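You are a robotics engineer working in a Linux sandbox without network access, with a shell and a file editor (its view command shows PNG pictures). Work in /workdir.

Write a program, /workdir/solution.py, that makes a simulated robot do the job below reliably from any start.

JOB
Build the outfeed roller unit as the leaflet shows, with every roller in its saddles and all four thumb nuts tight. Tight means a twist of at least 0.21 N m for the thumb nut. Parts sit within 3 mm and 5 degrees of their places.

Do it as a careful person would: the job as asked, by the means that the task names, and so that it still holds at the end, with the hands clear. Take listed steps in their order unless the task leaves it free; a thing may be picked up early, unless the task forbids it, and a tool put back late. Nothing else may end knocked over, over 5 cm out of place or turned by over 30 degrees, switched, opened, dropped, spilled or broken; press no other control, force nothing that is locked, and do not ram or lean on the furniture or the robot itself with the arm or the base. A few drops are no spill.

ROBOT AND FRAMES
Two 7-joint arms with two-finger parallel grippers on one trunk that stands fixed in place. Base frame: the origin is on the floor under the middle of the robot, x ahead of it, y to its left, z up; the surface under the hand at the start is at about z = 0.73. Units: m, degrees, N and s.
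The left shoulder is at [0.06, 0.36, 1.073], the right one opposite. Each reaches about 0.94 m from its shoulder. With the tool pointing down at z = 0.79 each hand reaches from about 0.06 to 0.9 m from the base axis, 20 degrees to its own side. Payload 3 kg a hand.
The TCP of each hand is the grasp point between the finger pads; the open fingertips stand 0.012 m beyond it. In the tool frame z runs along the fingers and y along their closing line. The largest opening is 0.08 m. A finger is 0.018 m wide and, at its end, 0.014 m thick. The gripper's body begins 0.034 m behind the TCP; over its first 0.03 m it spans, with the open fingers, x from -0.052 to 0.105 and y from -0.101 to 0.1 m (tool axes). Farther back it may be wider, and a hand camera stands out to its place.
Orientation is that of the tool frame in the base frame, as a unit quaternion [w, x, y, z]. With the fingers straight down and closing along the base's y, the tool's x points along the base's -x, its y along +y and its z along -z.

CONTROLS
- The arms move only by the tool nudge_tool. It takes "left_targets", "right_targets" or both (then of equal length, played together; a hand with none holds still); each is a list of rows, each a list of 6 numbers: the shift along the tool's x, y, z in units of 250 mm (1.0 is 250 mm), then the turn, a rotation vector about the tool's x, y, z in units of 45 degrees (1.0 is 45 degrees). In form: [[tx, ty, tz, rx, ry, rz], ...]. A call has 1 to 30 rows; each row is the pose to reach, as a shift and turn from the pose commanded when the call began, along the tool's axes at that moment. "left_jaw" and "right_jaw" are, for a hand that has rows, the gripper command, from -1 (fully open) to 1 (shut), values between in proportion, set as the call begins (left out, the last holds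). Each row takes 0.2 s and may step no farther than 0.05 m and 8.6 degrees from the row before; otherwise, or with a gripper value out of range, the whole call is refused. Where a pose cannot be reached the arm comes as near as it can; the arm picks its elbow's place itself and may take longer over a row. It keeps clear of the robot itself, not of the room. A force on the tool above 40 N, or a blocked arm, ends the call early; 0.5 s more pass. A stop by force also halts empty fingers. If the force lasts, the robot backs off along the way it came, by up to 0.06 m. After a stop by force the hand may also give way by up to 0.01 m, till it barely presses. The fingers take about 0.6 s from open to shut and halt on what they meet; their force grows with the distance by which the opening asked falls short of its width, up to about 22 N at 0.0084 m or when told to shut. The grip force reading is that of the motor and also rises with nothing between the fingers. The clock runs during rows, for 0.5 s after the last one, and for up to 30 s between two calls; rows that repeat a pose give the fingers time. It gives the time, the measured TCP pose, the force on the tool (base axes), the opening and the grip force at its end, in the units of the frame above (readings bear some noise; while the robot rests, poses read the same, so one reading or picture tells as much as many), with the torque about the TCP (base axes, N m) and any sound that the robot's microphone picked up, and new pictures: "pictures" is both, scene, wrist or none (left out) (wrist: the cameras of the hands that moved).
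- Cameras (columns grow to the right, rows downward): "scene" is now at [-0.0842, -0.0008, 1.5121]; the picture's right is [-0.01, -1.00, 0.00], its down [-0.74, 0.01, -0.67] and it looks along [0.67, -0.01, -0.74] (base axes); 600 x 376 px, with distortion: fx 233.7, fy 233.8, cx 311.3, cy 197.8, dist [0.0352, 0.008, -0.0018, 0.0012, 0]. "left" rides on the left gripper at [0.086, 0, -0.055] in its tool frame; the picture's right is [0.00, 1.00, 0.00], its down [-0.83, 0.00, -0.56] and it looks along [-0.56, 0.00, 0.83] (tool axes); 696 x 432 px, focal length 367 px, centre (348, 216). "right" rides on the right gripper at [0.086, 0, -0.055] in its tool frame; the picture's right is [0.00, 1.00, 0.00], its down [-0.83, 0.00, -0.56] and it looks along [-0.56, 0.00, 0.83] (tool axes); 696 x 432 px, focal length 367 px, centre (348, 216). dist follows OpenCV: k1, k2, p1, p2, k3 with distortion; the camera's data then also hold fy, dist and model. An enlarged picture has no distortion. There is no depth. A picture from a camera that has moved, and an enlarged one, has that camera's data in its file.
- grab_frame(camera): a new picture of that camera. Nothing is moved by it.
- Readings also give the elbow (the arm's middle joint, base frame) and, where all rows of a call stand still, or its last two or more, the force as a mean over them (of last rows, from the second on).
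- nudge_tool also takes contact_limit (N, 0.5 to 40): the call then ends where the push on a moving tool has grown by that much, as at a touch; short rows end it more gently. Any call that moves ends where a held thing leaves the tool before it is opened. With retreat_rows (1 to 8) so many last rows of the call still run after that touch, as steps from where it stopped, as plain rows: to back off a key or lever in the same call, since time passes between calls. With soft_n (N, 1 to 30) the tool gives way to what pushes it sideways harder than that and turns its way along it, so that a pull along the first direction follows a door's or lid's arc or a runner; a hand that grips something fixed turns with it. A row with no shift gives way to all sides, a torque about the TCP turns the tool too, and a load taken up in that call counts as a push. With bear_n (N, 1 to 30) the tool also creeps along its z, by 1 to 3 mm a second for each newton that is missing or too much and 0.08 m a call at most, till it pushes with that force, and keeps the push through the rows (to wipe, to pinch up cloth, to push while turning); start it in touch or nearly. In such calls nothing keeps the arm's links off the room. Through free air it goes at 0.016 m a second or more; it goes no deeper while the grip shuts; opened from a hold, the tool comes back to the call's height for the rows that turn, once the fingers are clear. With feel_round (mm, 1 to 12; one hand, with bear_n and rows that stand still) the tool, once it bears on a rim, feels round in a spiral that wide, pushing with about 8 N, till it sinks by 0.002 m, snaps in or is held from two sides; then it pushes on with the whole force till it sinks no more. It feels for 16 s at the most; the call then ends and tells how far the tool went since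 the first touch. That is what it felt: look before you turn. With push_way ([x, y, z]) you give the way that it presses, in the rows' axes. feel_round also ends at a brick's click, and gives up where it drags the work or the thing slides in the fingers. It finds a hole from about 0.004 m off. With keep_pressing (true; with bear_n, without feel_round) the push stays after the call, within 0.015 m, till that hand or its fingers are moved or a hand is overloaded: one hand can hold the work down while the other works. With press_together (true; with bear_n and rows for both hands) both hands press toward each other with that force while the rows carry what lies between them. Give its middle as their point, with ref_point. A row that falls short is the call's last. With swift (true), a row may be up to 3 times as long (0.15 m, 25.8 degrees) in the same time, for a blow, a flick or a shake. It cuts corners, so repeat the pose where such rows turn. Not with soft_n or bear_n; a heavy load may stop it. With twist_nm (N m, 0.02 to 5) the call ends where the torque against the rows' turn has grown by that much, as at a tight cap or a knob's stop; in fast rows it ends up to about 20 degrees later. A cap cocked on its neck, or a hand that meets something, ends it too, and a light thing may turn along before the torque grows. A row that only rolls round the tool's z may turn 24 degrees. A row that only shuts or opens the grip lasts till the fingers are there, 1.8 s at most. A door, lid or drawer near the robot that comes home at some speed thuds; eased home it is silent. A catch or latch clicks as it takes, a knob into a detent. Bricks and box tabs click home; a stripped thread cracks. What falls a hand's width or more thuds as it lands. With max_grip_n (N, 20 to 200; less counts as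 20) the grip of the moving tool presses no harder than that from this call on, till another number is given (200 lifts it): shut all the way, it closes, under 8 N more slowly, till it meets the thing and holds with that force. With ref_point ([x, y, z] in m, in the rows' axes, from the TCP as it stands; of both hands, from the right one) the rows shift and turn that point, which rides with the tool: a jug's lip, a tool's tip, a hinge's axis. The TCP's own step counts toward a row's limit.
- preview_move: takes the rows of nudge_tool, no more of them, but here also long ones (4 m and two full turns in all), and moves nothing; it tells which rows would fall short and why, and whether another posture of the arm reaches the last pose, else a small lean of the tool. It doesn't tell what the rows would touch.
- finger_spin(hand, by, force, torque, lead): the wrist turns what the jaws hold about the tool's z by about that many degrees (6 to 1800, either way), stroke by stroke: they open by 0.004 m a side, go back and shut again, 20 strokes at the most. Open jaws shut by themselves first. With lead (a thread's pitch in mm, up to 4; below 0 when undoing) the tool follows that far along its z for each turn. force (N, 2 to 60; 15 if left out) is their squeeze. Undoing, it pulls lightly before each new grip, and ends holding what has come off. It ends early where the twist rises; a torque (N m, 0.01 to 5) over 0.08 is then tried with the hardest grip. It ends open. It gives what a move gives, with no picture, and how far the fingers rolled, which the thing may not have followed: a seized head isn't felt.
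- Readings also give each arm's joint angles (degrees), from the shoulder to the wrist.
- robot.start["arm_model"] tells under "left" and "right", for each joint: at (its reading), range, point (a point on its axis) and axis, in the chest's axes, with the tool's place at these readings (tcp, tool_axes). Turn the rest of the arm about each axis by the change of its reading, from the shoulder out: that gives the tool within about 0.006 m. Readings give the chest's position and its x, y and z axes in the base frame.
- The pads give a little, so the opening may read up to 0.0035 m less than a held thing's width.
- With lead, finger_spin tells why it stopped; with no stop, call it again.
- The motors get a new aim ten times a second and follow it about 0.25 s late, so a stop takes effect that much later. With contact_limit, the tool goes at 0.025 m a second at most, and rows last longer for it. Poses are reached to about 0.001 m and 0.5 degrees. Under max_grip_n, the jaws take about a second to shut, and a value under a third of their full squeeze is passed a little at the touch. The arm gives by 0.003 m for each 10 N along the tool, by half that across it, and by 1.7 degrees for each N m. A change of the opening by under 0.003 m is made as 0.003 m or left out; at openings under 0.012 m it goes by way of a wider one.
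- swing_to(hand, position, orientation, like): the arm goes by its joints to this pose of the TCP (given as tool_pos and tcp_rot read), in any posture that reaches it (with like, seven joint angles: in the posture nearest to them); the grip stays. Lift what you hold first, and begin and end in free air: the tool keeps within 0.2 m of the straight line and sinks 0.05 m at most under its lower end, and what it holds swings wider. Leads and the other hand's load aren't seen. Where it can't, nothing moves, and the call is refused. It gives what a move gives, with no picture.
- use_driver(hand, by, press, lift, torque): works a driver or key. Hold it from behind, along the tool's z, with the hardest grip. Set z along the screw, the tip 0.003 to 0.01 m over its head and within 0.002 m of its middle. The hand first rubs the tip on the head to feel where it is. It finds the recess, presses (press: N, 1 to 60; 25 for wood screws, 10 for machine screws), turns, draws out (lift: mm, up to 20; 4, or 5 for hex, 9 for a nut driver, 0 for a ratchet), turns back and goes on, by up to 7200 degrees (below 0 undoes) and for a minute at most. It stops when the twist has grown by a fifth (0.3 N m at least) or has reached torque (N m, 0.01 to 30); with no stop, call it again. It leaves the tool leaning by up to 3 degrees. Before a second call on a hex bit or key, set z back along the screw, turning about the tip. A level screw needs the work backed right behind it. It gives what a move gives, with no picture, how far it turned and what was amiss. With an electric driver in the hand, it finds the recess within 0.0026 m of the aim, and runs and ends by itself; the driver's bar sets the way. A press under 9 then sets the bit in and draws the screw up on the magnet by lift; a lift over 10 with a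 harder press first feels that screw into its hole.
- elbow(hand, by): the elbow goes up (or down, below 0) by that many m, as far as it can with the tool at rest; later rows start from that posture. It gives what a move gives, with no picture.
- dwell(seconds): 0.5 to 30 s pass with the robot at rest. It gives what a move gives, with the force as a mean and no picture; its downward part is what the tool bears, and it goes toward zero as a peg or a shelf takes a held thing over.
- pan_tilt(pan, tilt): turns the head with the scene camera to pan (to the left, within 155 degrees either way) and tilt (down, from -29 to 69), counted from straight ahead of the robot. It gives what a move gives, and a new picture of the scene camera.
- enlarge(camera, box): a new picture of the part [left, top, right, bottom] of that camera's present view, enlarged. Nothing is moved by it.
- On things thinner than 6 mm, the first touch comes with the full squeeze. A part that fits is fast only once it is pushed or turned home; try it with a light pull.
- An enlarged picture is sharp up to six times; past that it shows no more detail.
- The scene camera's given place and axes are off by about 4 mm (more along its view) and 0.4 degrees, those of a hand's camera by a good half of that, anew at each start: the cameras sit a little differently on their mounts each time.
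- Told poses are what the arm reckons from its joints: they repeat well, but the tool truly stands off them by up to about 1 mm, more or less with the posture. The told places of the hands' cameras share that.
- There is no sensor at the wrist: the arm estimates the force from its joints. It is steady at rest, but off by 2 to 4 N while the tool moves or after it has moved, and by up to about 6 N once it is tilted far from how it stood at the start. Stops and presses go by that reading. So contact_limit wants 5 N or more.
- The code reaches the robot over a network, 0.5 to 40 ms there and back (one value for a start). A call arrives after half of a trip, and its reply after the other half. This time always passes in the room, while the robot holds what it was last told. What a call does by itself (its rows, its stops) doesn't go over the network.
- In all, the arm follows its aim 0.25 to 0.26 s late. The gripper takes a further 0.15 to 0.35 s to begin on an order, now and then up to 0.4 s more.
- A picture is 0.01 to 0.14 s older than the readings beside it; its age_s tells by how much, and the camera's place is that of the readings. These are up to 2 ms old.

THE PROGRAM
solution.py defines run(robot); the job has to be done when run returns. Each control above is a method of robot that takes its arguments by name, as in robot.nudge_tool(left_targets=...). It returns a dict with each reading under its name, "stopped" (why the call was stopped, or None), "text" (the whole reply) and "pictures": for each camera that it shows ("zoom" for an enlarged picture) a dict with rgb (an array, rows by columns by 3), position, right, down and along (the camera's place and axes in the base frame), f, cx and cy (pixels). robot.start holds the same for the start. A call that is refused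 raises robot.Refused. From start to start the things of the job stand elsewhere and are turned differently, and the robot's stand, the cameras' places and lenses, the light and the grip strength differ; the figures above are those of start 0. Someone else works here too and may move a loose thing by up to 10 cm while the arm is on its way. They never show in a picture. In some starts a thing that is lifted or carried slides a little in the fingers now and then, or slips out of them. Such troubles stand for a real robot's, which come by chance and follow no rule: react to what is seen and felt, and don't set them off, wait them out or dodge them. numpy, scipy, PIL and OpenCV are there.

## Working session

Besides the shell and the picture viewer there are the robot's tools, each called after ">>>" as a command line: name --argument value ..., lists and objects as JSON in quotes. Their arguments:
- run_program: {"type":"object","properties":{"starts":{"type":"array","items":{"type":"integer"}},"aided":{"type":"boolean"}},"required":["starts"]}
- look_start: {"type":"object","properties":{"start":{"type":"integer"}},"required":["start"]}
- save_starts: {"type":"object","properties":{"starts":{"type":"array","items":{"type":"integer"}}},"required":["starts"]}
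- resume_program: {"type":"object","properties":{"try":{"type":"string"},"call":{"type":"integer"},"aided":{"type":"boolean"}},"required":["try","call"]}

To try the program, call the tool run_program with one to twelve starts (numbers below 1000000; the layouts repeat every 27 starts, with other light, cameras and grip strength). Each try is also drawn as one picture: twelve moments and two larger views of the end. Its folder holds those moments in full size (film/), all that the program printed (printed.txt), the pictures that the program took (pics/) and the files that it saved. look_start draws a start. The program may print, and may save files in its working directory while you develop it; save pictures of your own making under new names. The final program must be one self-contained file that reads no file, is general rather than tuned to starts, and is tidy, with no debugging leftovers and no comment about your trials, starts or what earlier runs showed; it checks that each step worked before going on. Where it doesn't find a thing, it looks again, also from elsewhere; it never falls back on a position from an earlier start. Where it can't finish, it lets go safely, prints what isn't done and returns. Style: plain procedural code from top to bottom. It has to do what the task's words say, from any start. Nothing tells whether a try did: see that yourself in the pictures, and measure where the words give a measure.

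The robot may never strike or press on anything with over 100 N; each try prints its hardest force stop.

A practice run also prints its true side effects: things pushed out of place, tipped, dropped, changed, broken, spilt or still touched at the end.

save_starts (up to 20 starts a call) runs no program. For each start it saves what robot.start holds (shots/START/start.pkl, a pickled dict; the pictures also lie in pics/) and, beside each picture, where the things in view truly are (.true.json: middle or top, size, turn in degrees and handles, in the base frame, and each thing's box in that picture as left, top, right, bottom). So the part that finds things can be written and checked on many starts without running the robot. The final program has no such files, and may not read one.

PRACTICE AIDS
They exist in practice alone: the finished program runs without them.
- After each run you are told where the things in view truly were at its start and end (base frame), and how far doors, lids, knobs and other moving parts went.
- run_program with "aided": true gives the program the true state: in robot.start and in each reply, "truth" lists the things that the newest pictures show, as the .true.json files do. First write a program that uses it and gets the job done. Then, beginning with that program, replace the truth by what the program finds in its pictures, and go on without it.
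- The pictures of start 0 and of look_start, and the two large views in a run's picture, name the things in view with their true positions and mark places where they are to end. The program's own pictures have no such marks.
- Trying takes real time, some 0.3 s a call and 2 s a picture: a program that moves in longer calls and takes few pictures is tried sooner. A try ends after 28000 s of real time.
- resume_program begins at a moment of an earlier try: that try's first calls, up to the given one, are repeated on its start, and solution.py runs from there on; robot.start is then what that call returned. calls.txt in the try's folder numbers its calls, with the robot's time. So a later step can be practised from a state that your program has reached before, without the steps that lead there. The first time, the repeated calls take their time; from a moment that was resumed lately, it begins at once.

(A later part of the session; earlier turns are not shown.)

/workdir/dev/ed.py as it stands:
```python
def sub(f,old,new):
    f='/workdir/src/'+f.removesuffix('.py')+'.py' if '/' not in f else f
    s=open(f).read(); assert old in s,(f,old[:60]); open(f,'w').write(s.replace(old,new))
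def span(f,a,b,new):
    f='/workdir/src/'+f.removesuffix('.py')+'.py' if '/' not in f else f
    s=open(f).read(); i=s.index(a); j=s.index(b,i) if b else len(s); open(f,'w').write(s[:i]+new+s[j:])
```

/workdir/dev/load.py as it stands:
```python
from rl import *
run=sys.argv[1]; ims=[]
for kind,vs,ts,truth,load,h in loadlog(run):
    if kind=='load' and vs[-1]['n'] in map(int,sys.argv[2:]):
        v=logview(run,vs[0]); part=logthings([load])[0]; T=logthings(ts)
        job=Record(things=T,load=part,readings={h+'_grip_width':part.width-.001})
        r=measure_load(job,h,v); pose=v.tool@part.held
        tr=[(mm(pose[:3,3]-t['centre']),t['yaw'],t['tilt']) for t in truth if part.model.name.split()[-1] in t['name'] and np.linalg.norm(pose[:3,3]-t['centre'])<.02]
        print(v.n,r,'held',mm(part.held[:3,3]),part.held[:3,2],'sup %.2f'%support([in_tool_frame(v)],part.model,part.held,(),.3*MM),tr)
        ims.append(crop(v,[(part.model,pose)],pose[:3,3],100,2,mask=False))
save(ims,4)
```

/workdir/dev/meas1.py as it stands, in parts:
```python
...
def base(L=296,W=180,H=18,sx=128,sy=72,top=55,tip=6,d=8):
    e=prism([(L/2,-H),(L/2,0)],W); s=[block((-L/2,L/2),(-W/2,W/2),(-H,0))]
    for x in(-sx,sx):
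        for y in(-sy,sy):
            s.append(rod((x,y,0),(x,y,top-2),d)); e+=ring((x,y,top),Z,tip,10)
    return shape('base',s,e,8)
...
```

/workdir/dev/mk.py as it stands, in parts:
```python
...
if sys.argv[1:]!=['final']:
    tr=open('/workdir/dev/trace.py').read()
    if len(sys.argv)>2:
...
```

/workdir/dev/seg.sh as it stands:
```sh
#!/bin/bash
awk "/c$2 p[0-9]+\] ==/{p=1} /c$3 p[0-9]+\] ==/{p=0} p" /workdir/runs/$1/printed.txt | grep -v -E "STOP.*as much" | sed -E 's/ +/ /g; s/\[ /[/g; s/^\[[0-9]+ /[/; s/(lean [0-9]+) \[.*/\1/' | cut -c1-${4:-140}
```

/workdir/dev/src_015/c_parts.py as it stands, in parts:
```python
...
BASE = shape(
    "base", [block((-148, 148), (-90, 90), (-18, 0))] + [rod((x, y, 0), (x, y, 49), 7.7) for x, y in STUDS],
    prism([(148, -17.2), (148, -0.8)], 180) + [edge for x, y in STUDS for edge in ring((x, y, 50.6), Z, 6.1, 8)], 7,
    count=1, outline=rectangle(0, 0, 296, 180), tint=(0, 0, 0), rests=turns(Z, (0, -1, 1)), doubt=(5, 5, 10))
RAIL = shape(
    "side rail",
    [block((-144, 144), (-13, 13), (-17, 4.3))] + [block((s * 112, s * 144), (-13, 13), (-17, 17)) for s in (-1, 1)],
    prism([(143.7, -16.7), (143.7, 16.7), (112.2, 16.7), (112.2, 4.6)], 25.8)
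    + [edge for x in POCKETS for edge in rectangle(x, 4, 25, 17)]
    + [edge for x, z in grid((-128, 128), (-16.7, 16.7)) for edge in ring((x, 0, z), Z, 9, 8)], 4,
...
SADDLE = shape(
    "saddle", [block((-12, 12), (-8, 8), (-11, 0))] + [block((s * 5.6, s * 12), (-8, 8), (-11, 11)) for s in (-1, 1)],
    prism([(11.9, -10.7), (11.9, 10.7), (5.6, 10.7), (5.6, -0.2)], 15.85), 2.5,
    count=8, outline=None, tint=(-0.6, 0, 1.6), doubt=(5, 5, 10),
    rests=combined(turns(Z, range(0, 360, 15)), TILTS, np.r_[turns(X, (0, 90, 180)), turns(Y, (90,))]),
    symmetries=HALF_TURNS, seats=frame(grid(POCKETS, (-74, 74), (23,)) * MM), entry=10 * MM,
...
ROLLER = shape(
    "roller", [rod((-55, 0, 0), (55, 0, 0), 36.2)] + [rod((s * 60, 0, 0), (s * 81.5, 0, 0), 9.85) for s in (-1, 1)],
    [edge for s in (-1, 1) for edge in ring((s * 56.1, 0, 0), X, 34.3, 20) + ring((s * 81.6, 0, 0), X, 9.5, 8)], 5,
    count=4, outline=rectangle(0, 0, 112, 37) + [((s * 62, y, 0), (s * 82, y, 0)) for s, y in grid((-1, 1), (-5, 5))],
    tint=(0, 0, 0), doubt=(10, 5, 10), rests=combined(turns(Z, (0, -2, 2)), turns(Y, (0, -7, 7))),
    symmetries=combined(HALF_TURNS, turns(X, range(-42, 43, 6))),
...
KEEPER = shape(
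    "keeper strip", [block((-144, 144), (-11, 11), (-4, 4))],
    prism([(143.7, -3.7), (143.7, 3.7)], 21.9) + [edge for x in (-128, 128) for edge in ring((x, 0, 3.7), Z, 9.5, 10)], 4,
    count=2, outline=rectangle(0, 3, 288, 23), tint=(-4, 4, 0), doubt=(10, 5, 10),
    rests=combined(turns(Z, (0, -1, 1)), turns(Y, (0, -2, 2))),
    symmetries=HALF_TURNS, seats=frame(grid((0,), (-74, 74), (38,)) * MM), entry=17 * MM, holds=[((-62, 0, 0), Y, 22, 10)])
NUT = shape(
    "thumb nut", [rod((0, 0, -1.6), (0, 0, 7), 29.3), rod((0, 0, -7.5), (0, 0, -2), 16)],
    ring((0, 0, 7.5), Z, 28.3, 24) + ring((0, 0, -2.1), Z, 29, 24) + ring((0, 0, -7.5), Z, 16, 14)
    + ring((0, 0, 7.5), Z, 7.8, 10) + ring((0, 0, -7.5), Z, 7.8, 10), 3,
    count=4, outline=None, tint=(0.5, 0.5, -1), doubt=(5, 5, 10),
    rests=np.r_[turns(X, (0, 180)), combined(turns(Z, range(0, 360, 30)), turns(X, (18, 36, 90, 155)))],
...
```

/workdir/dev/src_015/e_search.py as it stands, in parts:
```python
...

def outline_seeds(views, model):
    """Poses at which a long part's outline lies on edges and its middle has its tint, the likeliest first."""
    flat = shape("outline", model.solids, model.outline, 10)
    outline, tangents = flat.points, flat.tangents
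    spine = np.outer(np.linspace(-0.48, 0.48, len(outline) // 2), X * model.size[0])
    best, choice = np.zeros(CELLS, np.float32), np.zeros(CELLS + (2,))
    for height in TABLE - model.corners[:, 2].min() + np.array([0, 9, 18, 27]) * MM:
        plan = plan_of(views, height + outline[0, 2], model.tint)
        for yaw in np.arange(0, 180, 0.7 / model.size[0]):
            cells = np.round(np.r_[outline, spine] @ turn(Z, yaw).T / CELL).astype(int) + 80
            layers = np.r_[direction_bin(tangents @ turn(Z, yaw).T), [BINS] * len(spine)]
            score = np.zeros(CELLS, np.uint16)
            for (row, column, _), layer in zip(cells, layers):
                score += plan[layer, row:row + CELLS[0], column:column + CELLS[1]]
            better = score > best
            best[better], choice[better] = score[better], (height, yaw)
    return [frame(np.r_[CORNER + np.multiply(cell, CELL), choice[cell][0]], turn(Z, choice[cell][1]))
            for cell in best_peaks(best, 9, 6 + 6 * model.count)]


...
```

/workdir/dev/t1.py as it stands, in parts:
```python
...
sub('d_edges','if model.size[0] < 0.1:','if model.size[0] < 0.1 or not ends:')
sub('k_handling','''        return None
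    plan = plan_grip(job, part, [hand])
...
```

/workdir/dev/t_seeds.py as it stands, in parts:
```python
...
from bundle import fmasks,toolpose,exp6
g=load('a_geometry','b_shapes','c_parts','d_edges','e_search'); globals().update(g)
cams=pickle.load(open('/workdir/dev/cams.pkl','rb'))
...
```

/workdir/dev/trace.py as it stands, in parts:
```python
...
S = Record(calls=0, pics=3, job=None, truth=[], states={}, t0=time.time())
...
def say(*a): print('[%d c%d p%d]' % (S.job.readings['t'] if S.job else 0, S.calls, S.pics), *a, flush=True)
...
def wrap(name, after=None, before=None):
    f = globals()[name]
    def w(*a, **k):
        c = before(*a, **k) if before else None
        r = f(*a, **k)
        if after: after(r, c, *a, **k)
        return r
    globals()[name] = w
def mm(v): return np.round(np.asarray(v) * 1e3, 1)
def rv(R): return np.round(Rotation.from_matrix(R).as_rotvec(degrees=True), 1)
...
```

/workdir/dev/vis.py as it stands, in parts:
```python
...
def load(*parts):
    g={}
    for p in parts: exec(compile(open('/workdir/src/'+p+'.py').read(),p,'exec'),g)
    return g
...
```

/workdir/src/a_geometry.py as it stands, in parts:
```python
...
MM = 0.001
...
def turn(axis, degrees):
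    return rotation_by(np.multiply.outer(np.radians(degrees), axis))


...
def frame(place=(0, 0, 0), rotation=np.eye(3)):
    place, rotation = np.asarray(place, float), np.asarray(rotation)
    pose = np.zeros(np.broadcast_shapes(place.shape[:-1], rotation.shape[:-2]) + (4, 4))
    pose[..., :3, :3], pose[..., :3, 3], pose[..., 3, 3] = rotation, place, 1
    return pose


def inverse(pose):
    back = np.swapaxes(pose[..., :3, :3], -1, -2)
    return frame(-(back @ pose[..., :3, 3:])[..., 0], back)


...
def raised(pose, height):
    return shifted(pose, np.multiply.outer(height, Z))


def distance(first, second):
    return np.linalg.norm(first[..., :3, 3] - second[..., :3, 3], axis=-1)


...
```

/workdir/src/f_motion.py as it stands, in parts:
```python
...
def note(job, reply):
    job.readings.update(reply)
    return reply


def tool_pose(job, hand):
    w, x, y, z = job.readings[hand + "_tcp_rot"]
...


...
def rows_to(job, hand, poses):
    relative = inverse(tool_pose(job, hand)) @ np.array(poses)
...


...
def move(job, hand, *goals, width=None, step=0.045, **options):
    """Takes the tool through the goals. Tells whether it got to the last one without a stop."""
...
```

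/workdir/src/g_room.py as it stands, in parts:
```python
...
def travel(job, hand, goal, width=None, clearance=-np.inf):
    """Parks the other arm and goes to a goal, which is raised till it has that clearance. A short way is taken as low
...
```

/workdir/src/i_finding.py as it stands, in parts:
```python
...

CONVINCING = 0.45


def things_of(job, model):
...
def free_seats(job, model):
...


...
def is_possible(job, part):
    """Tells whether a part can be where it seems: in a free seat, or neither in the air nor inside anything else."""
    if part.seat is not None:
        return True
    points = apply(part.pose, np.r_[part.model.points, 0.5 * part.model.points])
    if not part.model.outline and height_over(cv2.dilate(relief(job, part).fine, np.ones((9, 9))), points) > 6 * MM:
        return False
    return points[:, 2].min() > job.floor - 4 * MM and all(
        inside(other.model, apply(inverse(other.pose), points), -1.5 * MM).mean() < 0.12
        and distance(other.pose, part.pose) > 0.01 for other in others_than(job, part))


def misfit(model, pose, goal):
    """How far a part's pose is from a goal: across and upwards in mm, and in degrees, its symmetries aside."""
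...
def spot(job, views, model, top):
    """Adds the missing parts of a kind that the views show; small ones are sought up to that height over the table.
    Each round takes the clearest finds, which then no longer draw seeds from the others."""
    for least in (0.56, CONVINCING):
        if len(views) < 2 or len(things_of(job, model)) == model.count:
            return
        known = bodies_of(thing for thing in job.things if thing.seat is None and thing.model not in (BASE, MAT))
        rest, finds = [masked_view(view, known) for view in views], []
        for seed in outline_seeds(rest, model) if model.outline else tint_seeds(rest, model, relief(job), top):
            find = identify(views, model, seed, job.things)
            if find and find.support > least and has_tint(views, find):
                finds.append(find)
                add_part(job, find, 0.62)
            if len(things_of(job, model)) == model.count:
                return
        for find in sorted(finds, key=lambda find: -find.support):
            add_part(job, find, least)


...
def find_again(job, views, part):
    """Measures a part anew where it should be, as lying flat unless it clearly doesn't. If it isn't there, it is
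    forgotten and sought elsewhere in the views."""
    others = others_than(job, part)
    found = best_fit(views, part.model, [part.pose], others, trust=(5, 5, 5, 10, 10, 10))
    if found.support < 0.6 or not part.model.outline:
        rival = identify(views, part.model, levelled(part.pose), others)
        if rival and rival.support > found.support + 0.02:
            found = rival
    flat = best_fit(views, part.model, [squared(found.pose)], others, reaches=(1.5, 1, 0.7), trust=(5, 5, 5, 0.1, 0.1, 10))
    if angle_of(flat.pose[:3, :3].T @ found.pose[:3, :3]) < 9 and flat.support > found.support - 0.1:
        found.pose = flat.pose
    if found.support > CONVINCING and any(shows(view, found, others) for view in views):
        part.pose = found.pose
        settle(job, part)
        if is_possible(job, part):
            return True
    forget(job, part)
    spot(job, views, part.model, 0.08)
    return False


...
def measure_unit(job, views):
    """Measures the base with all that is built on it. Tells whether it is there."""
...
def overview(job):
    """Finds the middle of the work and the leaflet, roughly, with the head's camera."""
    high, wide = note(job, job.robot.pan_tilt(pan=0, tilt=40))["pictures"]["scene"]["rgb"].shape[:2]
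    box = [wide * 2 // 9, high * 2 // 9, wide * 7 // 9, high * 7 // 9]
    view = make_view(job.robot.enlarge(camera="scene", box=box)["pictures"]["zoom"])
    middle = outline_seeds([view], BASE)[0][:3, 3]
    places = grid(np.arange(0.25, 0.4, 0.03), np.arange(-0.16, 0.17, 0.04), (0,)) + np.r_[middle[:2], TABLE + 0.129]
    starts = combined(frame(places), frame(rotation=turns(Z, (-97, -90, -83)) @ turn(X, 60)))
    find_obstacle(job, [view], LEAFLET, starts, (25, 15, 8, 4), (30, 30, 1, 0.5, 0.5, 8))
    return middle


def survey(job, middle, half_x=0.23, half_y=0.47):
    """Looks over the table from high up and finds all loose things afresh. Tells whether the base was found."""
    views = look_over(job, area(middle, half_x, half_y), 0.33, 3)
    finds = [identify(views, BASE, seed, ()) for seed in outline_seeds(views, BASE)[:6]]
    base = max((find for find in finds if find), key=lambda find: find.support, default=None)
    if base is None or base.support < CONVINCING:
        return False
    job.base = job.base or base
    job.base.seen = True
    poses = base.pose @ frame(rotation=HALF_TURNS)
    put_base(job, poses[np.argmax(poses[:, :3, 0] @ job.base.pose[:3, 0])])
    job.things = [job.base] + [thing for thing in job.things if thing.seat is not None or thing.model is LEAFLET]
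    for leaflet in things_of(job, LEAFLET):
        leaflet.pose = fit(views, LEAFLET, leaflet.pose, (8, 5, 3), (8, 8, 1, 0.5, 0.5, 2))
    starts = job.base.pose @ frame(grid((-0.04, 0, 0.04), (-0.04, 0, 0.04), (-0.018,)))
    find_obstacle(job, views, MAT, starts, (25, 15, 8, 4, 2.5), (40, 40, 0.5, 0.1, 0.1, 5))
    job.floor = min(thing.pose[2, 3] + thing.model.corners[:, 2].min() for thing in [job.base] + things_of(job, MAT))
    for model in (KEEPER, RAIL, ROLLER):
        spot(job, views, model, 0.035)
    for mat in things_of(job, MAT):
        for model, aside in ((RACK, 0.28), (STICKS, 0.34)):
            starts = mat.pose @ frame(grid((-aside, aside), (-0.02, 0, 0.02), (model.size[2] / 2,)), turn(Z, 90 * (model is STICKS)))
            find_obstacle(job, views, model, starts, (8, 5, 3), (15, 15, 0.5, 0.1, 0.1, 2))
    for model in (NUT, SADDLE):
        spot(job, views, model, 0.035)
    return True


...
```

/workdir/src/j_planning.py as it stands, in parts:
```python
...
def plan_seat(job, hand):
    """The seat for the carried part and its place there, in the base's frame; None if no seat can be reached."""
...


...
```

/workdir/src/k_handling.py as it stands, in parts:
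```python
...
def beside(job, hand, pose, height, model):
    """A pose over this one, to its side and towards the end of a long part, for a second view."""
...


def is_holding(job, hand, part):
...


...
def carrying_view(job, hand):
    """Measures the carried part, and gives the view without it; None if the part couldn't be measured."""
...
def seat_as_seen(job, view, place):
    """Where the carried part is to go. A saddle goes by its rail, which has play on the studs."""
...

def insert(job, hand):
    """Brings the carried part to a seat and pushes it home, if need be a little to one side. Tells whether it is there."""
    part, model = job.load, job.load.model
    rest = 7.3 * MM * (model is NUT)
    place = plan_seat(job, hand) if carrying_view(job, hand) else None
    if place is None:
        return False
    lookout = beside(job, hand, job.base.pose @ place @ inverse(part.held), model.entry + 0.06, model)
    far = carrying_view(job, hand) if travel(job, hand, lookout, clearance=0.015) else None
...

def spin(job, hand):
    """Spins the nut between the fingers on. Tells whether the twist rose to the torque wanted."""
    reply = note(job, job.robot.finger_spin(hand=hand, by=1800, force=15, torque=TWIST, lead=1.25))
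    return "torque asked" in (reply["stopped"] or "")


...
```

View /workdir/v/a.png

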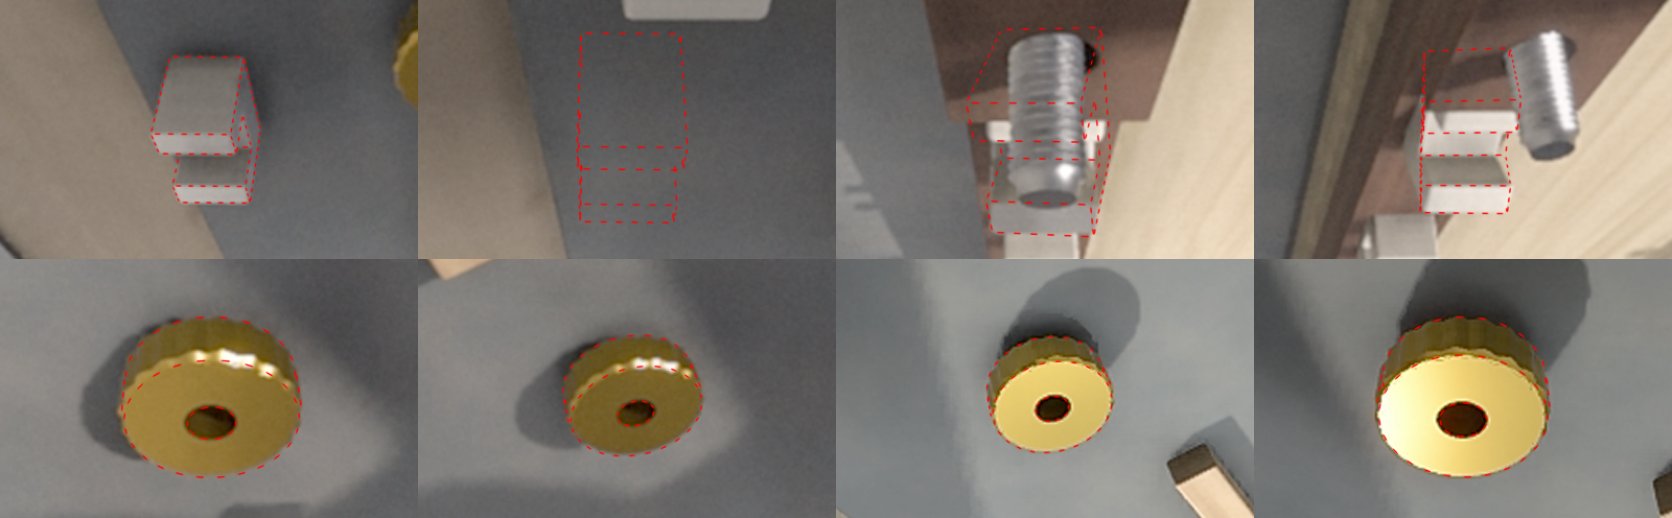

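```bash
cd /workdir && dev/seg.sh 017_start10 160 243 | cut -c1-150; ./py dev/load.py 017_start10 85 87 88 90 92 94 96 98
```

```text
[c160 p82] == saddle try 0 at [533 -118 749] up [-0. -0. 1.] real 316
[c166 p84] found True seat None sup 0.85 moved [0.9 1.3 -1.4] terr [1.1 0.5 -1.5]
[c166 p84] grip right c2.3 w24+25 lean 0 held [-0. -0. 15.]
[c168 p84] move right True err [-0.3 -0.4 0.1] [0.2 0.2 -0.1] goal [534 -117 763] lean 0
[c170 p84] take True
[c171 p85] load True w23.1 sup 0.70 d [-0.2 -0. -0.2] [0. -0.2 -0. ]
[c175 p86] load True w23.1 sup 0.67 d [-0. 0. 0.] [0. 0.1 0. ]
[c175 p86] unit True [-0.5 0.8 0.4] [-0.0, -0.0, 0.12]
[c177 p87] load True w23.1 sup 0.66 d [0. 0. -0.] [0. 0.1 0. ]
[c177 p87] unit True [0.2 -0.1 0.1] [-0.0, -0.01, 0.05]
[c179 p87] move right False err [2.2 0.4 9. ] [0.1 0. 0.1] goal [644 -9 794] lean 0
[c180 p88] load True w23.1 sup 0.64 d [0.1 0. 0.1] [0. -0.1 0. ]
[c183 p89] load True w23.1 sup 0.65 d [-0.1 -0. -0.1] [-0. 0.1 -0. ]
[c183 p89] unit True [0.1 0. 0.1] [-0.0, -0.0, -0.01]
[c185 p89] move right False err [0. 0.4 7.9] [-0.2 0.2 0.2] goal [645 -9 794] lean 0
[c186 p90] load True w23.1 sup 0.60 d [0.1 0. 0.1] [0. -0.1 -0. ]
[c189 p91] load True w23.1 sup 0.65 d [-0.1 -0. -0.1] [-0. 0.1 0. ]
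[c189 p91] unit True [-0.1 0.1 -0.1] [0.0, 0.0, -0.0]
[c191 p91] move right False err [-0.2 0.5 9. ] [0.4 -0.4 -0.3] goal [646 -9 794] lean 0
[c192 p92] load True w23.1 sup 0.63 d [0.1 0. 0.1] [0. -0. -0.]
[c195 p93] load True w23.1 sup 0.65 d [-0.1 -0. -0.1] [-0. 0.1 0. ]
[c195 p93] unit True [0.1 0.1 0. ] [-0.0, 0.0, -0.01]
[c197 p93] move right False err [0.2 0.4 8. ] [-0.2 -0.4 -0.3] goal [644 -9 794] lean 0
[c198 p94] load True w23.1 sup 0.57 d [0.2 0. 0.2] [0. 0. -0.]
[c201 p95] load True w23.1 sup 0.66 d [-0.2 -0. -0.2] [-0. -0. 0.]
[c201 p95] unit True [-0. -0. 0.] [0.0, -0.0, 0.01]
[c203 p95] move right False err [0.6 -0.1 8.8] [0.1 -0.3 -0.2] goal [645 -10 794] lean 0
[c204 p96] load True w23.1 sup 0.62 d [0.2 0. 0.1] [0. -0.1 -0. ]
[c207 p97] load True w23.1 sup 0.65 d [-0.2 -0. -0.1] [-0. 0.1 0. ]
[c207 p97] unit True [-0. -0. -0.] [-0.0, -0.0, -0.01]
[c209 p97] move right False err [0.5 0.3 8.6] [0.1 0.4 -0.2] goal [645 -8 794] lean 0
[c210 p98] load True w23.1 sup 0.63 d [0.1 0. 0.1] [0. -0.1 -0. ]
[c211 p98] insert False
[c213 p98] move right True err [-0.4 0. 0.2] [-0.2 -0.3 0.1] goal [701 -31 782] lean 1
[c219 p100] unit True [0.4 0.3 -0.8] [-0.0, -0.01, -0.2]
[c219 p100] found True seat None sup 0.75 moved [1. 0.2 0.3] terr [0.4 0.3 -0.4]
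[c219 p100] set_down None
[c219 p100] == saddle try 1 at [702 -31 767] up [-0. -0. 1.] real 358
[c225 p102] found True seat None sup 0.72 moved [0.7 -0.5 -0.2] terr [1.1 -0.2 -0.6]
[c225 p102] grip right c2.3 w24+25 lean 0 held [-0. -0. 15.]
[c227 p102] move right True err [0.8 -0.2 -0.1] [0. 0.1 -0.1] goal [703 -32 782] lean 0
[c229 p102] take True
[c230 p103] load True w23.1 sup 0.69 d [-0.3 0. -0.2] [0. 0. -0.]
[c232 p104] load True w23.1 sup 0.70 d [0.1 0. 0.1] [0. -0. -0.]
[c232 p104] unit True [1. -0.8 -0.1] [-0.0, 0.04, -0.03]
[c234 p105] load True w23.1 sup 0.72 d [-0.1 0. -0.1] [0. 0. -0.]
[c234 p105] unit True [-0.1 -0. 0. ] [-0.0, 0.01, -0.03]
[c236 p105] move right True err [0.7 0.4 0.4] [-0.3 -0. 0.4] goal [646 -71 793] lean 0
[c237 p106] load True w23.1 sup 0.57 d [0.1 -0. 0.1] [-0. -0.2 0. ]
[c237 p106] insert True
[c243 p108] unit True [-0.1 -0.2 -0.1] [0.01, -0.01, -0.05]
[c243 p108] found True seat 3 sup 0.74 moved [-0.6 -0.4 0.3] terr [0.5 -0.6 -0.3]
85 True held [-0.6 -0.  14.8] [ 0.  0. -1.] sup 0.70 [(array([ 1.2,  0. , -0.6]), -51.0, 1)]
87 True held [-0.6  0.  14.8] [ 0.  0. -1.] sup 0.66 [(array([-0.8, -0.3, -0.6]), 90.0, 0)]
88 True held [-0.5  0.  14.9] [ 0.  0. -1.] sup 0.64 [(array([-0.4,  0.2, -1.1]), 90.0, 0)]
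90 True held [-0.5  0.  14.9] [ 0.  0. -1.] sup 0.60 [(array([-0.5, -0.9, -1.2]), 90.0, 0)]
92 True held [-0.5  0.1 14.9] [ 0.  0. -1.] sup 0.63 [(array([-0.8, -0.6, -1.1]), 90.0, 1)]
94 True held [-0.5  0.1 15. ] [ 0.  0. -1.] sup 0.57 [(array([-0.6, -0.6, -1.1]), 90.0, 0)]
96 True held [-0.5  0.1 14.9] [ 0.  0. -1.] sup 0.62 [(array([-1.1, -0.2, -1.2]), 90.0, 0)]
98 True held [-0.5  0.  14.9] [ 0.  0. -1.] sup 0.63 [(array([-1.2, -0.7, -1.6]), 90.0, 0)]
```

View /workdir/v/a.png

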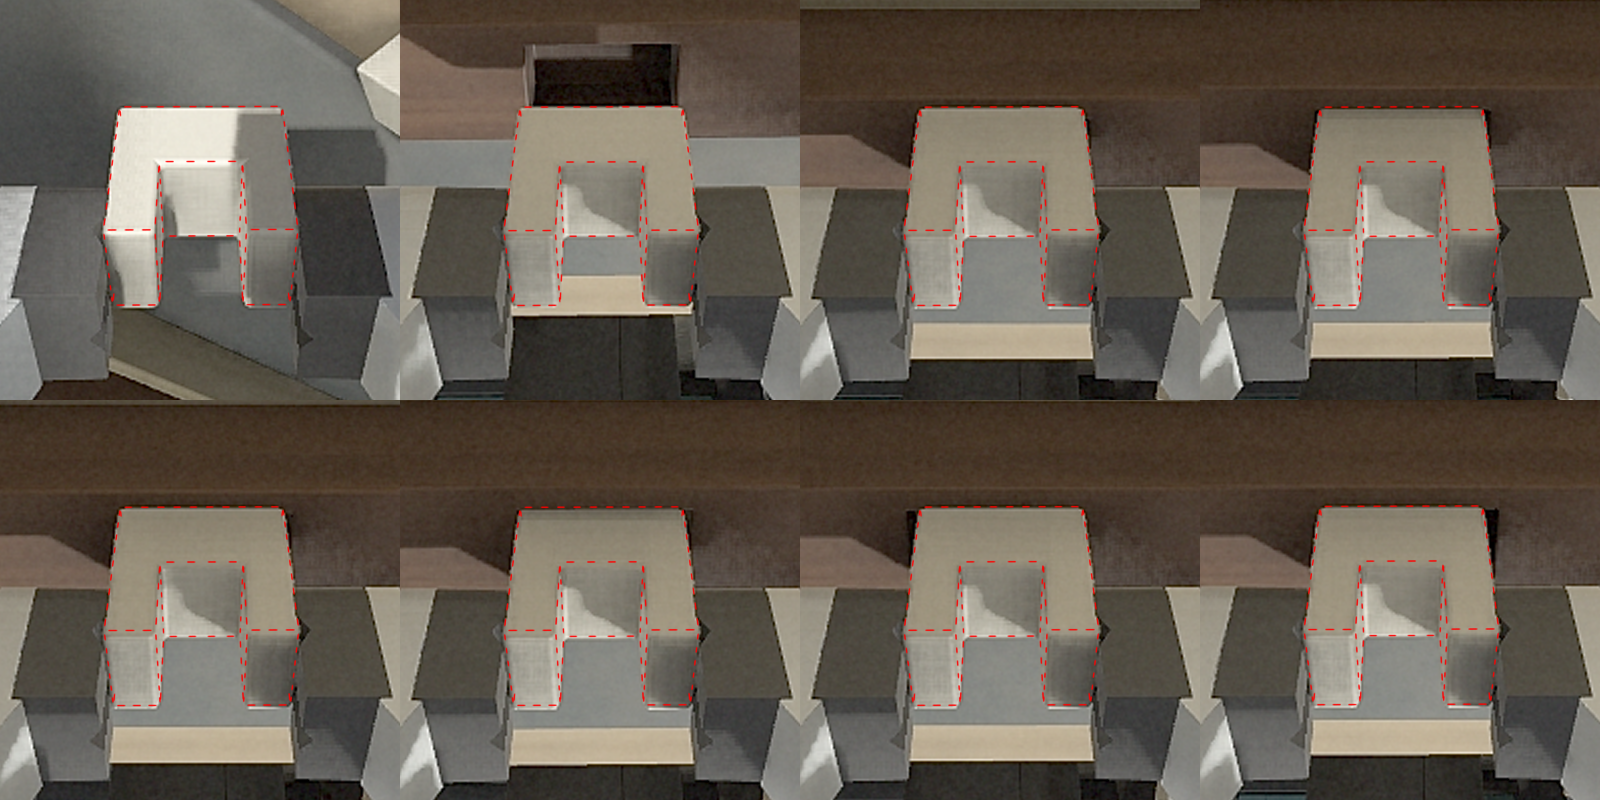

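```bash
cd /workdir && sed -n 176,183p runs/017_start10/calls.txt | cut -c1-200; cp solution.py dev/sol_017.py; cat > solution.py <<'E'
import numpy as np
def run(robot):
    print(robot.start["right_tool_pos"], robot.start["right_contact_force"])
    r = robot.nudge_tool(right_targets=[[0]*6]*2, bear_n=10, feel_round=3, push_way=[0,0,1], pictures="wrist")
    print(r["text"])
    print({k: v for k, v in r.items() if k not in ("text", "pictures") and "left" not in k})
E
```

```text
176 203.2 s nudge_tool
177 203.2 s grab_frame
178 204.3 s nudge_tool
179 205.8 s nudge_tool
180 205.8 s grab_frame
181 206.7 s nudge_tool
182 207.7 s nudge_tool
183 207.7 s grab_frame
```

>>> resume_program --try "017_start10" --call 180

```text
start 10: the program ran to its end; ended at 214 s after 1 calls; force stops 0; side effects: or saddle0 is still touched; picture: runs/018_start10/film.png
truly, at the start (base frame, m): side rail middle [0.581, -0.04, 0.756], turned -90.0 degrees; keeper strip middle [0.71, -0.352, 0.753], turned 0.0 degrees; side rail middle [0.855, -0.04, 0.756], turned -90.0 degrees; keeper strip middle [0.71, -0.407, 0.753], turned 0.0 degrees; nylon saddle middle [0.533, -0.118, 0.75], turned -51.0 degrees; nylon saddle middle [0.581, -0.242, 0.75], turned -95.0 degrees; nylon saddle middle [0.517, -0.069, 0.745], turned 150.0 degrees; nylon saddle middle [0.919, -0.318, 0.738], turned -111.0 degrees; nylon saddle middle [0.741, -0.247, 0.75], turned -111.0 degrees; nylon saddle middle [0.556, -0.304, 0.75], turned 36.0 degrees; nylon saddle middle [0.51, -0.293, 0.741], turned -107.0 degrees; nylon saddle middle [0.544, -0.23, 0.75], turned 115.0 degrees; steel roller middle [0.585, 0.241, 0.759], turned 0.0 degrees; steel roller middle [0.655, 0.241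, 0.759], turned 0.0 degrees; steel roller middle [0.725, 0.241, 0.759], turned 0.0 degrees; steel roller middle [0.839, 0.219, 0.757], turned 77.0 degrees
truly, at the end (base frame, m): side rail middle [0.643, -0.04, 0.774], turned -90.0 degrees; keeper strip middle [0.71, -0.352, 0.753], turned 0.0 degrees; side rail middle [0.792, -0.04, 0.774], turned 90.0 degrees; keeper strip middle [0.71, -0.407, 0.753], turned 0.0 degrees; nylon saddle middle [0.643, -0.009, 0.78], turned 90.0 degrees; nylon saddle middle [0.581, -0.242, 0.75], turned -95.0 degrees; nylon saddle middle [0.517, -0.069, 0.745], turned 150.0 degrees; nylon saddle middle [0.919, -0.318, 0.738], turned -111.0 degrees; nylon saddle middle [0.741, -0.247, 0.75], turned -111.0 degrees; nylon saddle middle [0.556, -0.304, 0.75], turned 36.0 degrees; nylon saddle middle [0.51, -0.293, 0.741], turned -107.0 degrees; nylon saddle middle [0.544, -0.23, 0.75], turned 115.0 degrees; steel roller middle [0.585, 0.241, 0.759], turned 0.0 degrees; steel roller middle [0.655, 0.241, 0.759], turned 0.0 degrees; steel roller middle [0.725, 0.241, 0.759], turned 0.0 degrees; steel roller middle [0.839, 0.219, 0.757], turned 77.0 degrees
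[0.6471, -0.0091, 0.804] [0.5, 0.7, 0.8]
t: 213.6
left_tool_pos: [0.3501, 0.4997, 1.0502]
left_tcp_rot: [0.001, 0.0, 1.0, 0.002]
left_contact_force: [-0.9, -2.5, -0.1]
left_mean force: [-0.69, -2.76, -0.36]
left_moment: [0.09, -0.23, 0.04]
left_grip_width: 0.0799
left_finger_force: 0.2
left_joint angles: [-25.2, -40.8, -0.3, 159.1, -0.4, 61.5, -25.3]
left_elbow: [-0.0701, 0.299, 1.3661]
right_tool_pos: [0.6424, -0.0097, 0.7936]
right_tcp_rot: [0.002, 1.0, 0.002, 0.002]
right_contact_force: [0.3, 0.9, 3.6]
right_mean force: [0.48, 0.99, 8.02]
right_moment: [-0.19, 0.13, -0.01]
right_grip_width: 0.0231
right_finger_force: 26.3
right_joint angles: [31.7, 44.6, -0.7, 95.2, 0.4, 40.2, -149.3]
right_elbow: [0.2991, -0.214, 1.2401]
right joints allow a turn about the tool's z of: [300.0, -80.0]
the right tool went since the first touch: [-0.0049, -0.0009, -0.0099]
chest position: [0.0, 0.0, 1.073]
chest axes: [[1.0, 0.0, 0.0], [0.0, 1.0, 0.0], [0.0, 0.0, 1.0]]
head pan, tilt: [-0.1, 40.1]
stopped in row 2 (right hand): it sank and bears again, or is held from two sides; the commanded pose is now the measured one
{'stopped': 'stopped in row 2 (right hand): it sank and bears again, or is held from two sides; the commanded pose is now the measured one', 't': 213.6, 'right_tool_pos': [0.6424, -0.0097, 0.7936], 'right_tcp_rot': [0.002, 1.0, 0.002, 0.002], 'right_contact_force': [0.3, 0.9, 3.6], 'right_mean force': [0.48, 0.99, 8.02], 'right_moment': [-0.19, 0.13, -0.01], 'right_grip_width': 0.0231, 'right_finger_force': 26.3, 'right_joint angles': [31.7, 44.6, -0.7, 95.2, 0.4, 40.2, -149.3], 'right_elbow': [0.2991, -0.214, 1.2401], "right joints allow a turn about the tool's z of": [300.0, -80.0], 'the right tool went since the first touch': [-0.0049, -0.0009, -0.0099], 'chest position':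 [0.0, 0.0, 1.073], 'chest axes': [[1.0, 0.0, 0.0], [0.0, 1.0, 0.0], [0.0, 0.0, 1.0]], 'head pan, tilt': [-0.1, 40.1], 'stopped in row 2 (right hand)': 'it sank and bears again, or is held from two sides; the commanded pose is now the measured one'}
```

```bash
cd /workdir; python3 dev/brief.py 017_start5 | cut -c1-200; dev/seg.sh 017_start10 946 984 | cut -c1-130; for k in rail saddle roller strip nut; do echo -n "$k: "; for f in runs/01[4-7]*/printed.txt; do awk -v k=$k '/==/{p=index($0,k); n=0} p&&/ move .* False err/&&/lean/{m++} p&&/insert True/{t++} END{printf "%d/%d ", m, t}' $f; done; echo; done
```

```text
## 017_start5 (7 plain) 
survey True [sid [77 64] sad [79 69 75 80 75 71 78 59] rol [67 66 58 58] kee [73 72] thu [72 68 66 63] bas [74] mat [79] rol [71] sti [89] lea [70]]
c131 sad (727,-155,749) r c2.4 w24+25 l0 e(0,0,9) S5
c165 sad (852,-74,744) u0.9 r c14.7 w16+25 l24 noseat noins:p86 down
c186 sad (464,-70,747) u0.9 r c5.0 w24+17 l28 e(0,0,8) S3
c218 sad#1 (626,-182,750) r c2.8 w24+25 l8 S2
c272 sad (859,-170,741) u-0.0 r c36.4 w16+25 l22 noseat noins:p117 down
c295 sad#1 (686,31,768) u0.0 l c15.8 w16+25 l37 noseat noins:p122 down
c318 sad#2 (534,-152,750) l c4.2 w16+25 l0 S1
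c344 sad (452,-250,739) u-0.0 r c21.9 w24+17 l19 load!w23.6:p135 noins:p135 down
c367 sad#1 (569,-187,749) r c4.2 w16+25 l0 S7
c393 sad (459,-309,738) u-0.0 r c23.5 w24+25 l19 load!w23.5:p148 noins:p148 e(0,-1,5) down
c414 sad#1 (527,-174,751) r c4.2 w16+25 l0 S0
c440 sad (598,-360,737) u0.0 r c18.5 w24+25 l30 noseat noins:p161 down
c461 sad#1 (527,-154,749) l c4.3 w16+25 l0 S6
c567 rol (813,359,759) l c1.6 w36+25 l0 STOP[swing_to stopped (left hand): the held thing left the tool; the c] SOUND ['heard: thud'] noins:p198 down +rol searched
c630 str (658,-252,753) r c1.9 w22+25 l0 e(0,0,5)
c658 str#1 (742,58,803) l c2.0 w22+25 l8 load!w21.8:p223 noins:p223 STOP[nudge_tool stopped in row 3 (left hand): the held thing left the ] e(0,5,1) down searched
c695 str (657,-307,753) r c1.9 w22+25 l0 unit!:p233 unit!:p234 noins:p234 down +str +nut +nut +nut +nut
survey True [sid [64 77] sad [71 80 59 78 69 79 75 75] rol [58 66 58 67] kee [75] thu [74 69 70 65] bas [74] mat [81] rol [74] sti [90] lea [70]]
c799 str (657,-307,753) r c3.0 w22+25 l0 S1 searched searched searched searched
Not done: 1 x keeper strip not in place, 4 x thumb nut not in place
END real 1677
[c946 p407] == keeper strip try 0 at [701 -350 752] up [0. -0. 1.] real 1407
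[c952 p409] found True seat None sup 0.81 moved [-0.5 0.2 -1.4] terr [-0.9 -0.3 -1.5]
[c952 p409] grip right c3.3 w22+25 lean 0 held [-62. -0. 5.5]
[c954 p409] move right True err [0.9 -0.2 -0.1] [-0.1 -0.1 0.1] goal [763 -347 757] lean 0
[c956 p409] take True
[c957 p410] load True w21.8 sup 0.66 d [0.1 -0. -0.1] [-0. 0.4 -0.1]
[c961 p411] load True w21.8 sup 0.64 d [-0.1 0. -0. ] [0. -0.3 0.1]
[c961 p411] unit True [1.2 -1.1 0.3] [-0.02, 0.01, -0.21]
[c963 p412] load True w21.8 sup 0.63 d [0.1 -0. -0. ] [-0. 0.3 -0.1]
[c963 p412] unit True [0.1 0. 0.3] [0.0, 0.0, -0.1]
[c965 p412] move right False err [0.3 -0.1 16.3] [-0.1 0.2 -0.1] goal [645 -102 798] lean 0
[c966 p413] load True w21.8 sup 0.74 d [0. 0.1 -0. ] [0. -0.1 0.1]
[c969 p414] load True w21.8 sup 0.69 d [-0. -0. -0.] [-0. -0. 0.]
[c969 p414] unit True [0.1 -0.1 0.1] [0.0, -0.0, -0.04]
[c971 p414] move right False err [0.3 0.7 5.3] [0.5 0.3 -0.3] goal [645 -102 799] lean 0
[c972 p415] load True w21.8 sup 0.68 d [0.4 -0. -2.4] [0. -2. -0.]
[c975 p416] load True w21.8 sup 0.77 d [0. 0. -0.] [-0. -0.1 0. ]
[c975 p416] unit True [-0. -0.1 -0.1] [-0.01, 0.0, 0.02]
[c977 p416] move right False err [0.6 0.3 5.6] [0.3 -0. -0.3] goal [645 -103 798] lean 2
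[c978 p417] load True w21.8 sup 0.65 d [0. -0. 0.1] [0. -0.8 -0. ]
[c978 p417] insert True
[c984 p419] unit True [-0.1 0.3 0.1] [0.01, -0.01, 0.22]
[c984 p419] found True seat None sup 0.81 moved [0.1 0.3 3.5] terr [0.4 0.5 -0.6]
rail: 1/2 8/2 0/2 1/2 2/2 0/2 0/0 0/2 1/2 1/2 0/2 
saddle: 0/0 0/0 158/8 19/8 20/8 5/8 0/0 4/8 9/8 45/8 4/8 
roller: 0/0 0/0 0/4 0/4 0/4 1/4 0/0 0/4 0/4 0/4 0/4 
strip: 0/0 0/0 1/2 2/2 1/2 4/2 0/0 0/2 6/4 1/2 4/2 
nut: 0/0 0/0 16/4 5/4 3/4 9/4 0/0 1/4 4/4 1/4 0/0 
```

```bash
cd /workdir && cat > solution.py <<'E'
import numpy as np
def show(r):
    print(r["t"], r["right_tool_pos"], r["right_tcp_rot"], r["right_contact_force"], r["right_moment"], r.get("stopped"), r.get("the right tool went since the first touch"))
def run(robot):
    show(robot.start)
    show(robot.nudge_tool(right_targets=[[0]*6]*2, bear_n=10, feel_round=3, push_way=[0,0,1]))
    show(robot.nudge_tool(right_targets=[[0]*6]*2, bear_n=10, feel_round=3, push_way=[0,0,1]))
    rows = [[0, y / 250, 0, 0, 0, 0] for y in (0, 1, 2, 1, 0, -1, -2, -1, 0, 1.5, 3, 1.5, 0, -1.5, -3, -1.5, 0, 0, 0)]
    show(robot.nudge_tool(right_targets=rows, bear_n=10))
E
```

```text
(no output)
```

>>> resume_program --try "017_start10" --call 966

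```text
start 10: the program ran to its end; ended at 1239 s after 3 calls; force stops 0; side effects: or keeper0 is still touched; or roller0 is still touched; picture: runs/019_start10/film.png
truly, at the start (base frame, m): side rail middle [0.581, -0.04, 0.756], turned -90.0 degrees; keeper strip middle [0.71, -0.352, 0.753], turned 0.0 degrees; side rail middle [0.855, -0.04, 0.756], turned -90.0 degrees; keeper strip middle [0.71, -0.407, 0.753], turned 0.0 degrees; nylon saddle middle [0.533, -0.118, 0.75], turned -51.0 degrees; nylon saddle middle [0.581, -0.242, 0.75], turned -95.0 degrees; nylon saddle middle [0.517, -0.069, 0.745], turned 150.0 degrees; nylon saddle middle [0.919, -0.318, 0.738], turned -111.0 degrees; nylon saddle middle [0.741, -0.247, 0.75], turned -111.0 degrees; nylon saddle middle [0.556, -0.304, 0.75], turned 36.0 degrees; nylon saddle middle [0.51, -0.293, 0.741], turned -107.0 degrees; nylon saddle middle [0.544, -0.23, 0.75], turned 115.0 degrees; steel roller middle [0.585, 0.241, 0.759], turned 0.0 degrees; steel roller middle [0.655, 0.241, 0.759], turned 0.0 degrees; steel roller middle [0.725, 0.241, 0.759], turned 0.0 degrees; steel roller middle [0.839, 0.219, 0.757], turned 77.0 degrees
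truly, at the end (base frame, m): side rail middle [0.645, -0.04, 0.774], turned -90.0 degrees; keeper strip middle [0.653, -0.014, 0.805], turned -91.0 degrees; side rail middle [0.793, -0.04, 0.774], turned 90.0 degrees; keeper strip middle [0.71, -0.407, 0.753], turned 0.0 degrees; nylon saddle middle [0.645, -0.134, 0.78], turned 90.0 degrees; nylon saddle middle [0.645, -0.009, 0.78], turned -90.0 degrees; nylon saddle middle [0.646, 0.053, 0.78], turned -90.0 degrees; steel roller middle [0.72, -0.071, 0.785], turned 89.0 degrees; steel roller middle [0.72, 0.053, 0.785], turned 90.0 degrees; steel roller middle [0.72, -0.134, 0.785], turned 90.0 degrees; steel roller middle [0.72, -0.009, 0.785], turned 90.0 degrees; thumb nut middle [0.659, -0.287, 0.746], turned 97.0 degrees; thumb nut middle [0.725, -0.302, 0.746], turned -138.0 degrees; thumb nut middle [0.836, -0.282, 0.746], turned -67.0 degrees; roller bed middle [0.718, -0.04, 0.773], turned -90.0 degrees; roller parts board middle [0.71, -0.04, 0.745], turned -90.0 degrees
1207.9 [0.6471, -0.1021, 0.803] [0.006, -0.703, 0.711, 0.003] [0.3, 1.9, 2.3] [-0.24, 0.22, 0.0] None None
1224.8 [0.6499, -0.1015, 0.8019] [0.01, -0.683, 0.73, 0.005] [-3.6, 4.7, 6.9] [-0.21, 0.03, 0.34] None [0.0025, 0.0006, -0.0009]
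1234.4 [0.6516, -0.097, 0.8018] [0.006, -0.689, 0.725, 0.006] [-2.9, 0.5, 4.4] [-0.02, 0.03, 0.22] stopped in row 2 (right hand): it sank and bears again, or is held from two sides; the commanded pose is now the measured one [0.0016, 0.0046, -0.0002]
1238.7 [0.6519, -0.0967, 0.8017] [0.007, -0.689, 0.724, 0.006] [-4.0, -0.2, 7.0] [0.0, 0.01, 0.26] None None
```

```bash
cd /workdir && cat dev/mk.py && cp -r src dev/src_017 && cat > /tmp/e1.py <<'E'
import sys; sys.path.insert(0,'/workdir/dev')
from ed import *
sub('i_finding', '''    """Tells whether a part can be where it seems: in a free seat, or neither in the air nor inside anything else."""
    if part.seat is not None:
        return True
''', '''    """Tells whether a part can be where it seems: at a free seat, or neither in the air nor inside anything else."""
    seats = job.base.pose @ part.model.seats[free_seats(job, part.model)]
    if part.seat is not None or np.any(distance(seats, part.pose) < 0.01):
        return True
''')
sub('i_finding', "points), -1.5 * MM).mean() < 0.12", "points), -3.2 * MM).mean() < 0.1")
sub('i_finding', "outline_seeds(rest, model) if", "outline_seeds(rest, model, top) if")
sub('i_finding', "outline_seeds([view], BASE)[0]", "outline_seeds([view], BASE, LOW)[0]")
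sub('i_finding', "outline_seeds(views, BASE)[:6]", "outline_seeds(views, BASE, LOW)[:6]")
sub('i_finding', "CONVINCING = 0.45\n", "CONVINCING = 0.45\nLOW, HIGH = 0.035, 0.08\n")
sub('i_finding', "that the views show; small ones are sought up to that height over the table.", "that the views show, up to that height over the table.")
import re
p='/workdir/src/i_finding.py'; s=open(p).read(); s=s.replace("model, 0.035)","model, LOW)").replace("model, 0.08)","model, HIGH)"); open(p,'w').write(s)
sub('e_search', "def outline_seeds(views, model):", "def outline_seeds(views, model, top):")
sub('e_search', "+ np.array([0, 9, 18, 27]) * MM:", "+ np.arange(0, top, 9 * MM):")
span('k_handling', "def insert(job, hand):", "def spin(job, hand):", '''def press(job, hand, sways, **options):
    """Presses the tool straight down while it sways along the line of the fingers by these many mm."""
    pose = tool_pose(job, hand)
    rows = rows_to(job, hand, pose @ frame(np.outer(sways, Y * MM)))
    note(job, job.robot.nudge_tool(**{hand + "_targets": rows}, bear_n=10, push_way=(-pose[2, :3]).tolist(), **options))


def push_home(job, hand, goal, depth):
    """Lowers the tool by that depth to the goal. A part that is caught on a rim feels round for its way in; a strip
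    that has found only one of its studs is swayed till it finds the other."""
    move(job, hand, raised(goal, depth + 0.005))
    move(job, hand, raised(goal, depth + 0.003), raised(goal, -0.7 * MM), contact_limit=10)
    if abs((tool_pose(job, hand) - goal)[2, 3] - depth) < 4 * MM < depth:
        press(job, hand, (0, 0), feel_round=3)
    if job.load.model in (RAIL, KEEPER) and (tool_pose(job, hand) - goal)[2, 3] > 2 * MM:
        press(job, hand, np.sin(np.arange(30) * np.pi / 6) * np.minimum(np.arange(30, 0, -1) / 6, 3))


def insert(job, hand):
    """Brings the carried part to a seat and pushes it home. Tells whether it is there."""
    part, model = job.load, job.load.model
    rest = 7.3 * MM * (model is NUT)
    place = plan_seat(job, hand) if carrying_view(job, hand) else None
    if place is None:
        return False
    lookout = beside(job, hand, job.base.pose @ place @ inverse(part.held), model.entry + 0.06, model)
    far = carrying_view(job, hand) if travel(job, hand, lookout, clearance=0.015) else None
    if not far:
        return False
    measure_unit(job, [far])
    for _ in range(3):
        over = raised(job.base.pose @ place @ inverse(part.held), model.entry + 0.012)
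        near = carrying_view(job, hand) if travel(job, hand, over) else None
        if not near or plan_seat(job, hand) is None:
            return False
        job.base.seen = measure_unit(job, [far, near])
        if not job.base.seen:
            return False
        seat = raised(seat_as_seen(job, near, place), rest)
        goal = seat @ inverse(part.held)
        push_home(job, hand, goal, model.entry - rest)
        carrying_view(job, hand)
        across, up, angle = misfit(model, tool_pose(job, hand) @ part.held, seat)
        if is_holding(job, hand, part) and across < 3.5 and up < (6 if model is RAIL else 2.8) and angle < 6:
            return True
        move(job, hand, raised(tool_pose(job, hand), (goal - tool_pose(job, hand))[2, 3] + model.entry + 0.012))
    return False


''')
E
cat dev/ed.py; python3 /tmp/e1.py; grep -n "def spin" src/k_handling.py
cat > dev/h_keeper.py <<'E'

real_fit_all = fit_all
def fit_all(job, model): return model in (SADDLE, ROLLER) or (model is not NUT and real_fit_all(job, model))
real_push = push_home
def after_press(r, c, job, h, sways, **o):
    say('   press', len(sways), mm((tool_pose(job, h) - c)[:3, 3]), rv(tool_pose(job, h)[:3, :3] @ c[:3, :3].T), job.readings[h + '_contact_force'])
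def push_home(job, hand, goal, depth):
    part = job.load; seat = goal @ part.held
    tests = {KEEPER: [(0, 0, .7), (0, 0, -.7), (2, 0, 0), (0, 2, 0), (-1.5, -1.5, .5), (0, 0, 1.1)], RAIL: [(0, 0, 1), (0, 1.2, -.6), (2, 0, 0), (0, -2, 0)]}[part.model]
    for x, y, a in tests:
        say('TEST', x, y, a)
        g = seat @ inverse(part.held) @ frame((x * MM, y * MM, 0), turn(Z, a))
        real_push(job, hand, g, depth)
        carrying_view(job, hand)
        T = min((t for t in S.truth if part.model.name in t['name']), key=lambda t: np.linalg.norm(seat[:3, 3] - t['centre']))
        say('RESULT', np.round(misfit(part.model, tool_pose(job, hand) @ part.held, seat), 1), 'true', mm(T['centre'] - seat[:3, 3]), T['tilt'])
        move(job, hand, raised(tool_pose(job, hand), (goal - tool_pose(job, hand))[2, 3] + part.model.entry + 0.012))
        if not carrying_view(job, hand): return
    real_push(job, hand, seat @ inverse(part.held), depth)
E
cat >> dev/trace.py <<'E'
wrap('press', lambda r, c, job, h, sways, **o: say('   press', len(sways), mm((tool_pose(job, h) - c)[:3, 3]), rv(tool_pose(job, h)[:3, :3] @ c[:3, :3].T), job.readings[h + '_contact_force']), lambda job, h, *a, **k: tool_pose(job, h))
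E
python3 dev/mk.py; cat dev/h_keeper.py >> solution.py; python3 -c "import solution"
```

```text
import sys,glob,pickle,base64
src=''.join(open(f).read() for f in sorted(glob.glob('/workdir/src/*.py')))
if sys.argv[1:]!=['final']:
    tr=open('/workdir/dev/trace.py').read()
    if len(sys.argv)>2:
        st=pickle.load(open(f'/workdir/runs/{sys.argv[1]}/states.pkl','rb')); c=int(sys.argv[2])
        tr=tr.replace('RESUME = None','RESUME = (%d, %r)'%(c,base64.b64encode(st[c]).decode()))
    import os
    if os.environ.get('STOP'): tr=tr.replace('STOP_AT = None','STOP_AT = %r'%os.environ['STOP'])
    src+=tr
compile(src,'s','exec'); open('/workdir/solution.py','w').write(src)
def sub(f,old,new):
    f='/workdir/src/'+f.removesuffix('.py')+'.py' if '/' not in f else f
    s=open(f).read(); assert old in s,(f,old[:60]); open(f,'w').write(s.replace(old,new))
def span(f,a,b,new):
    f='/workdir/src/'+f.removesuffix('.py')+'.py' if '/' not in f else f
    s=open(f).read(); i=s.index(a); j=s.index(b,i) if b else len(s); open(f,'w').write(s[:i]+new+s[j:])
169:def spin(job, hand):
```

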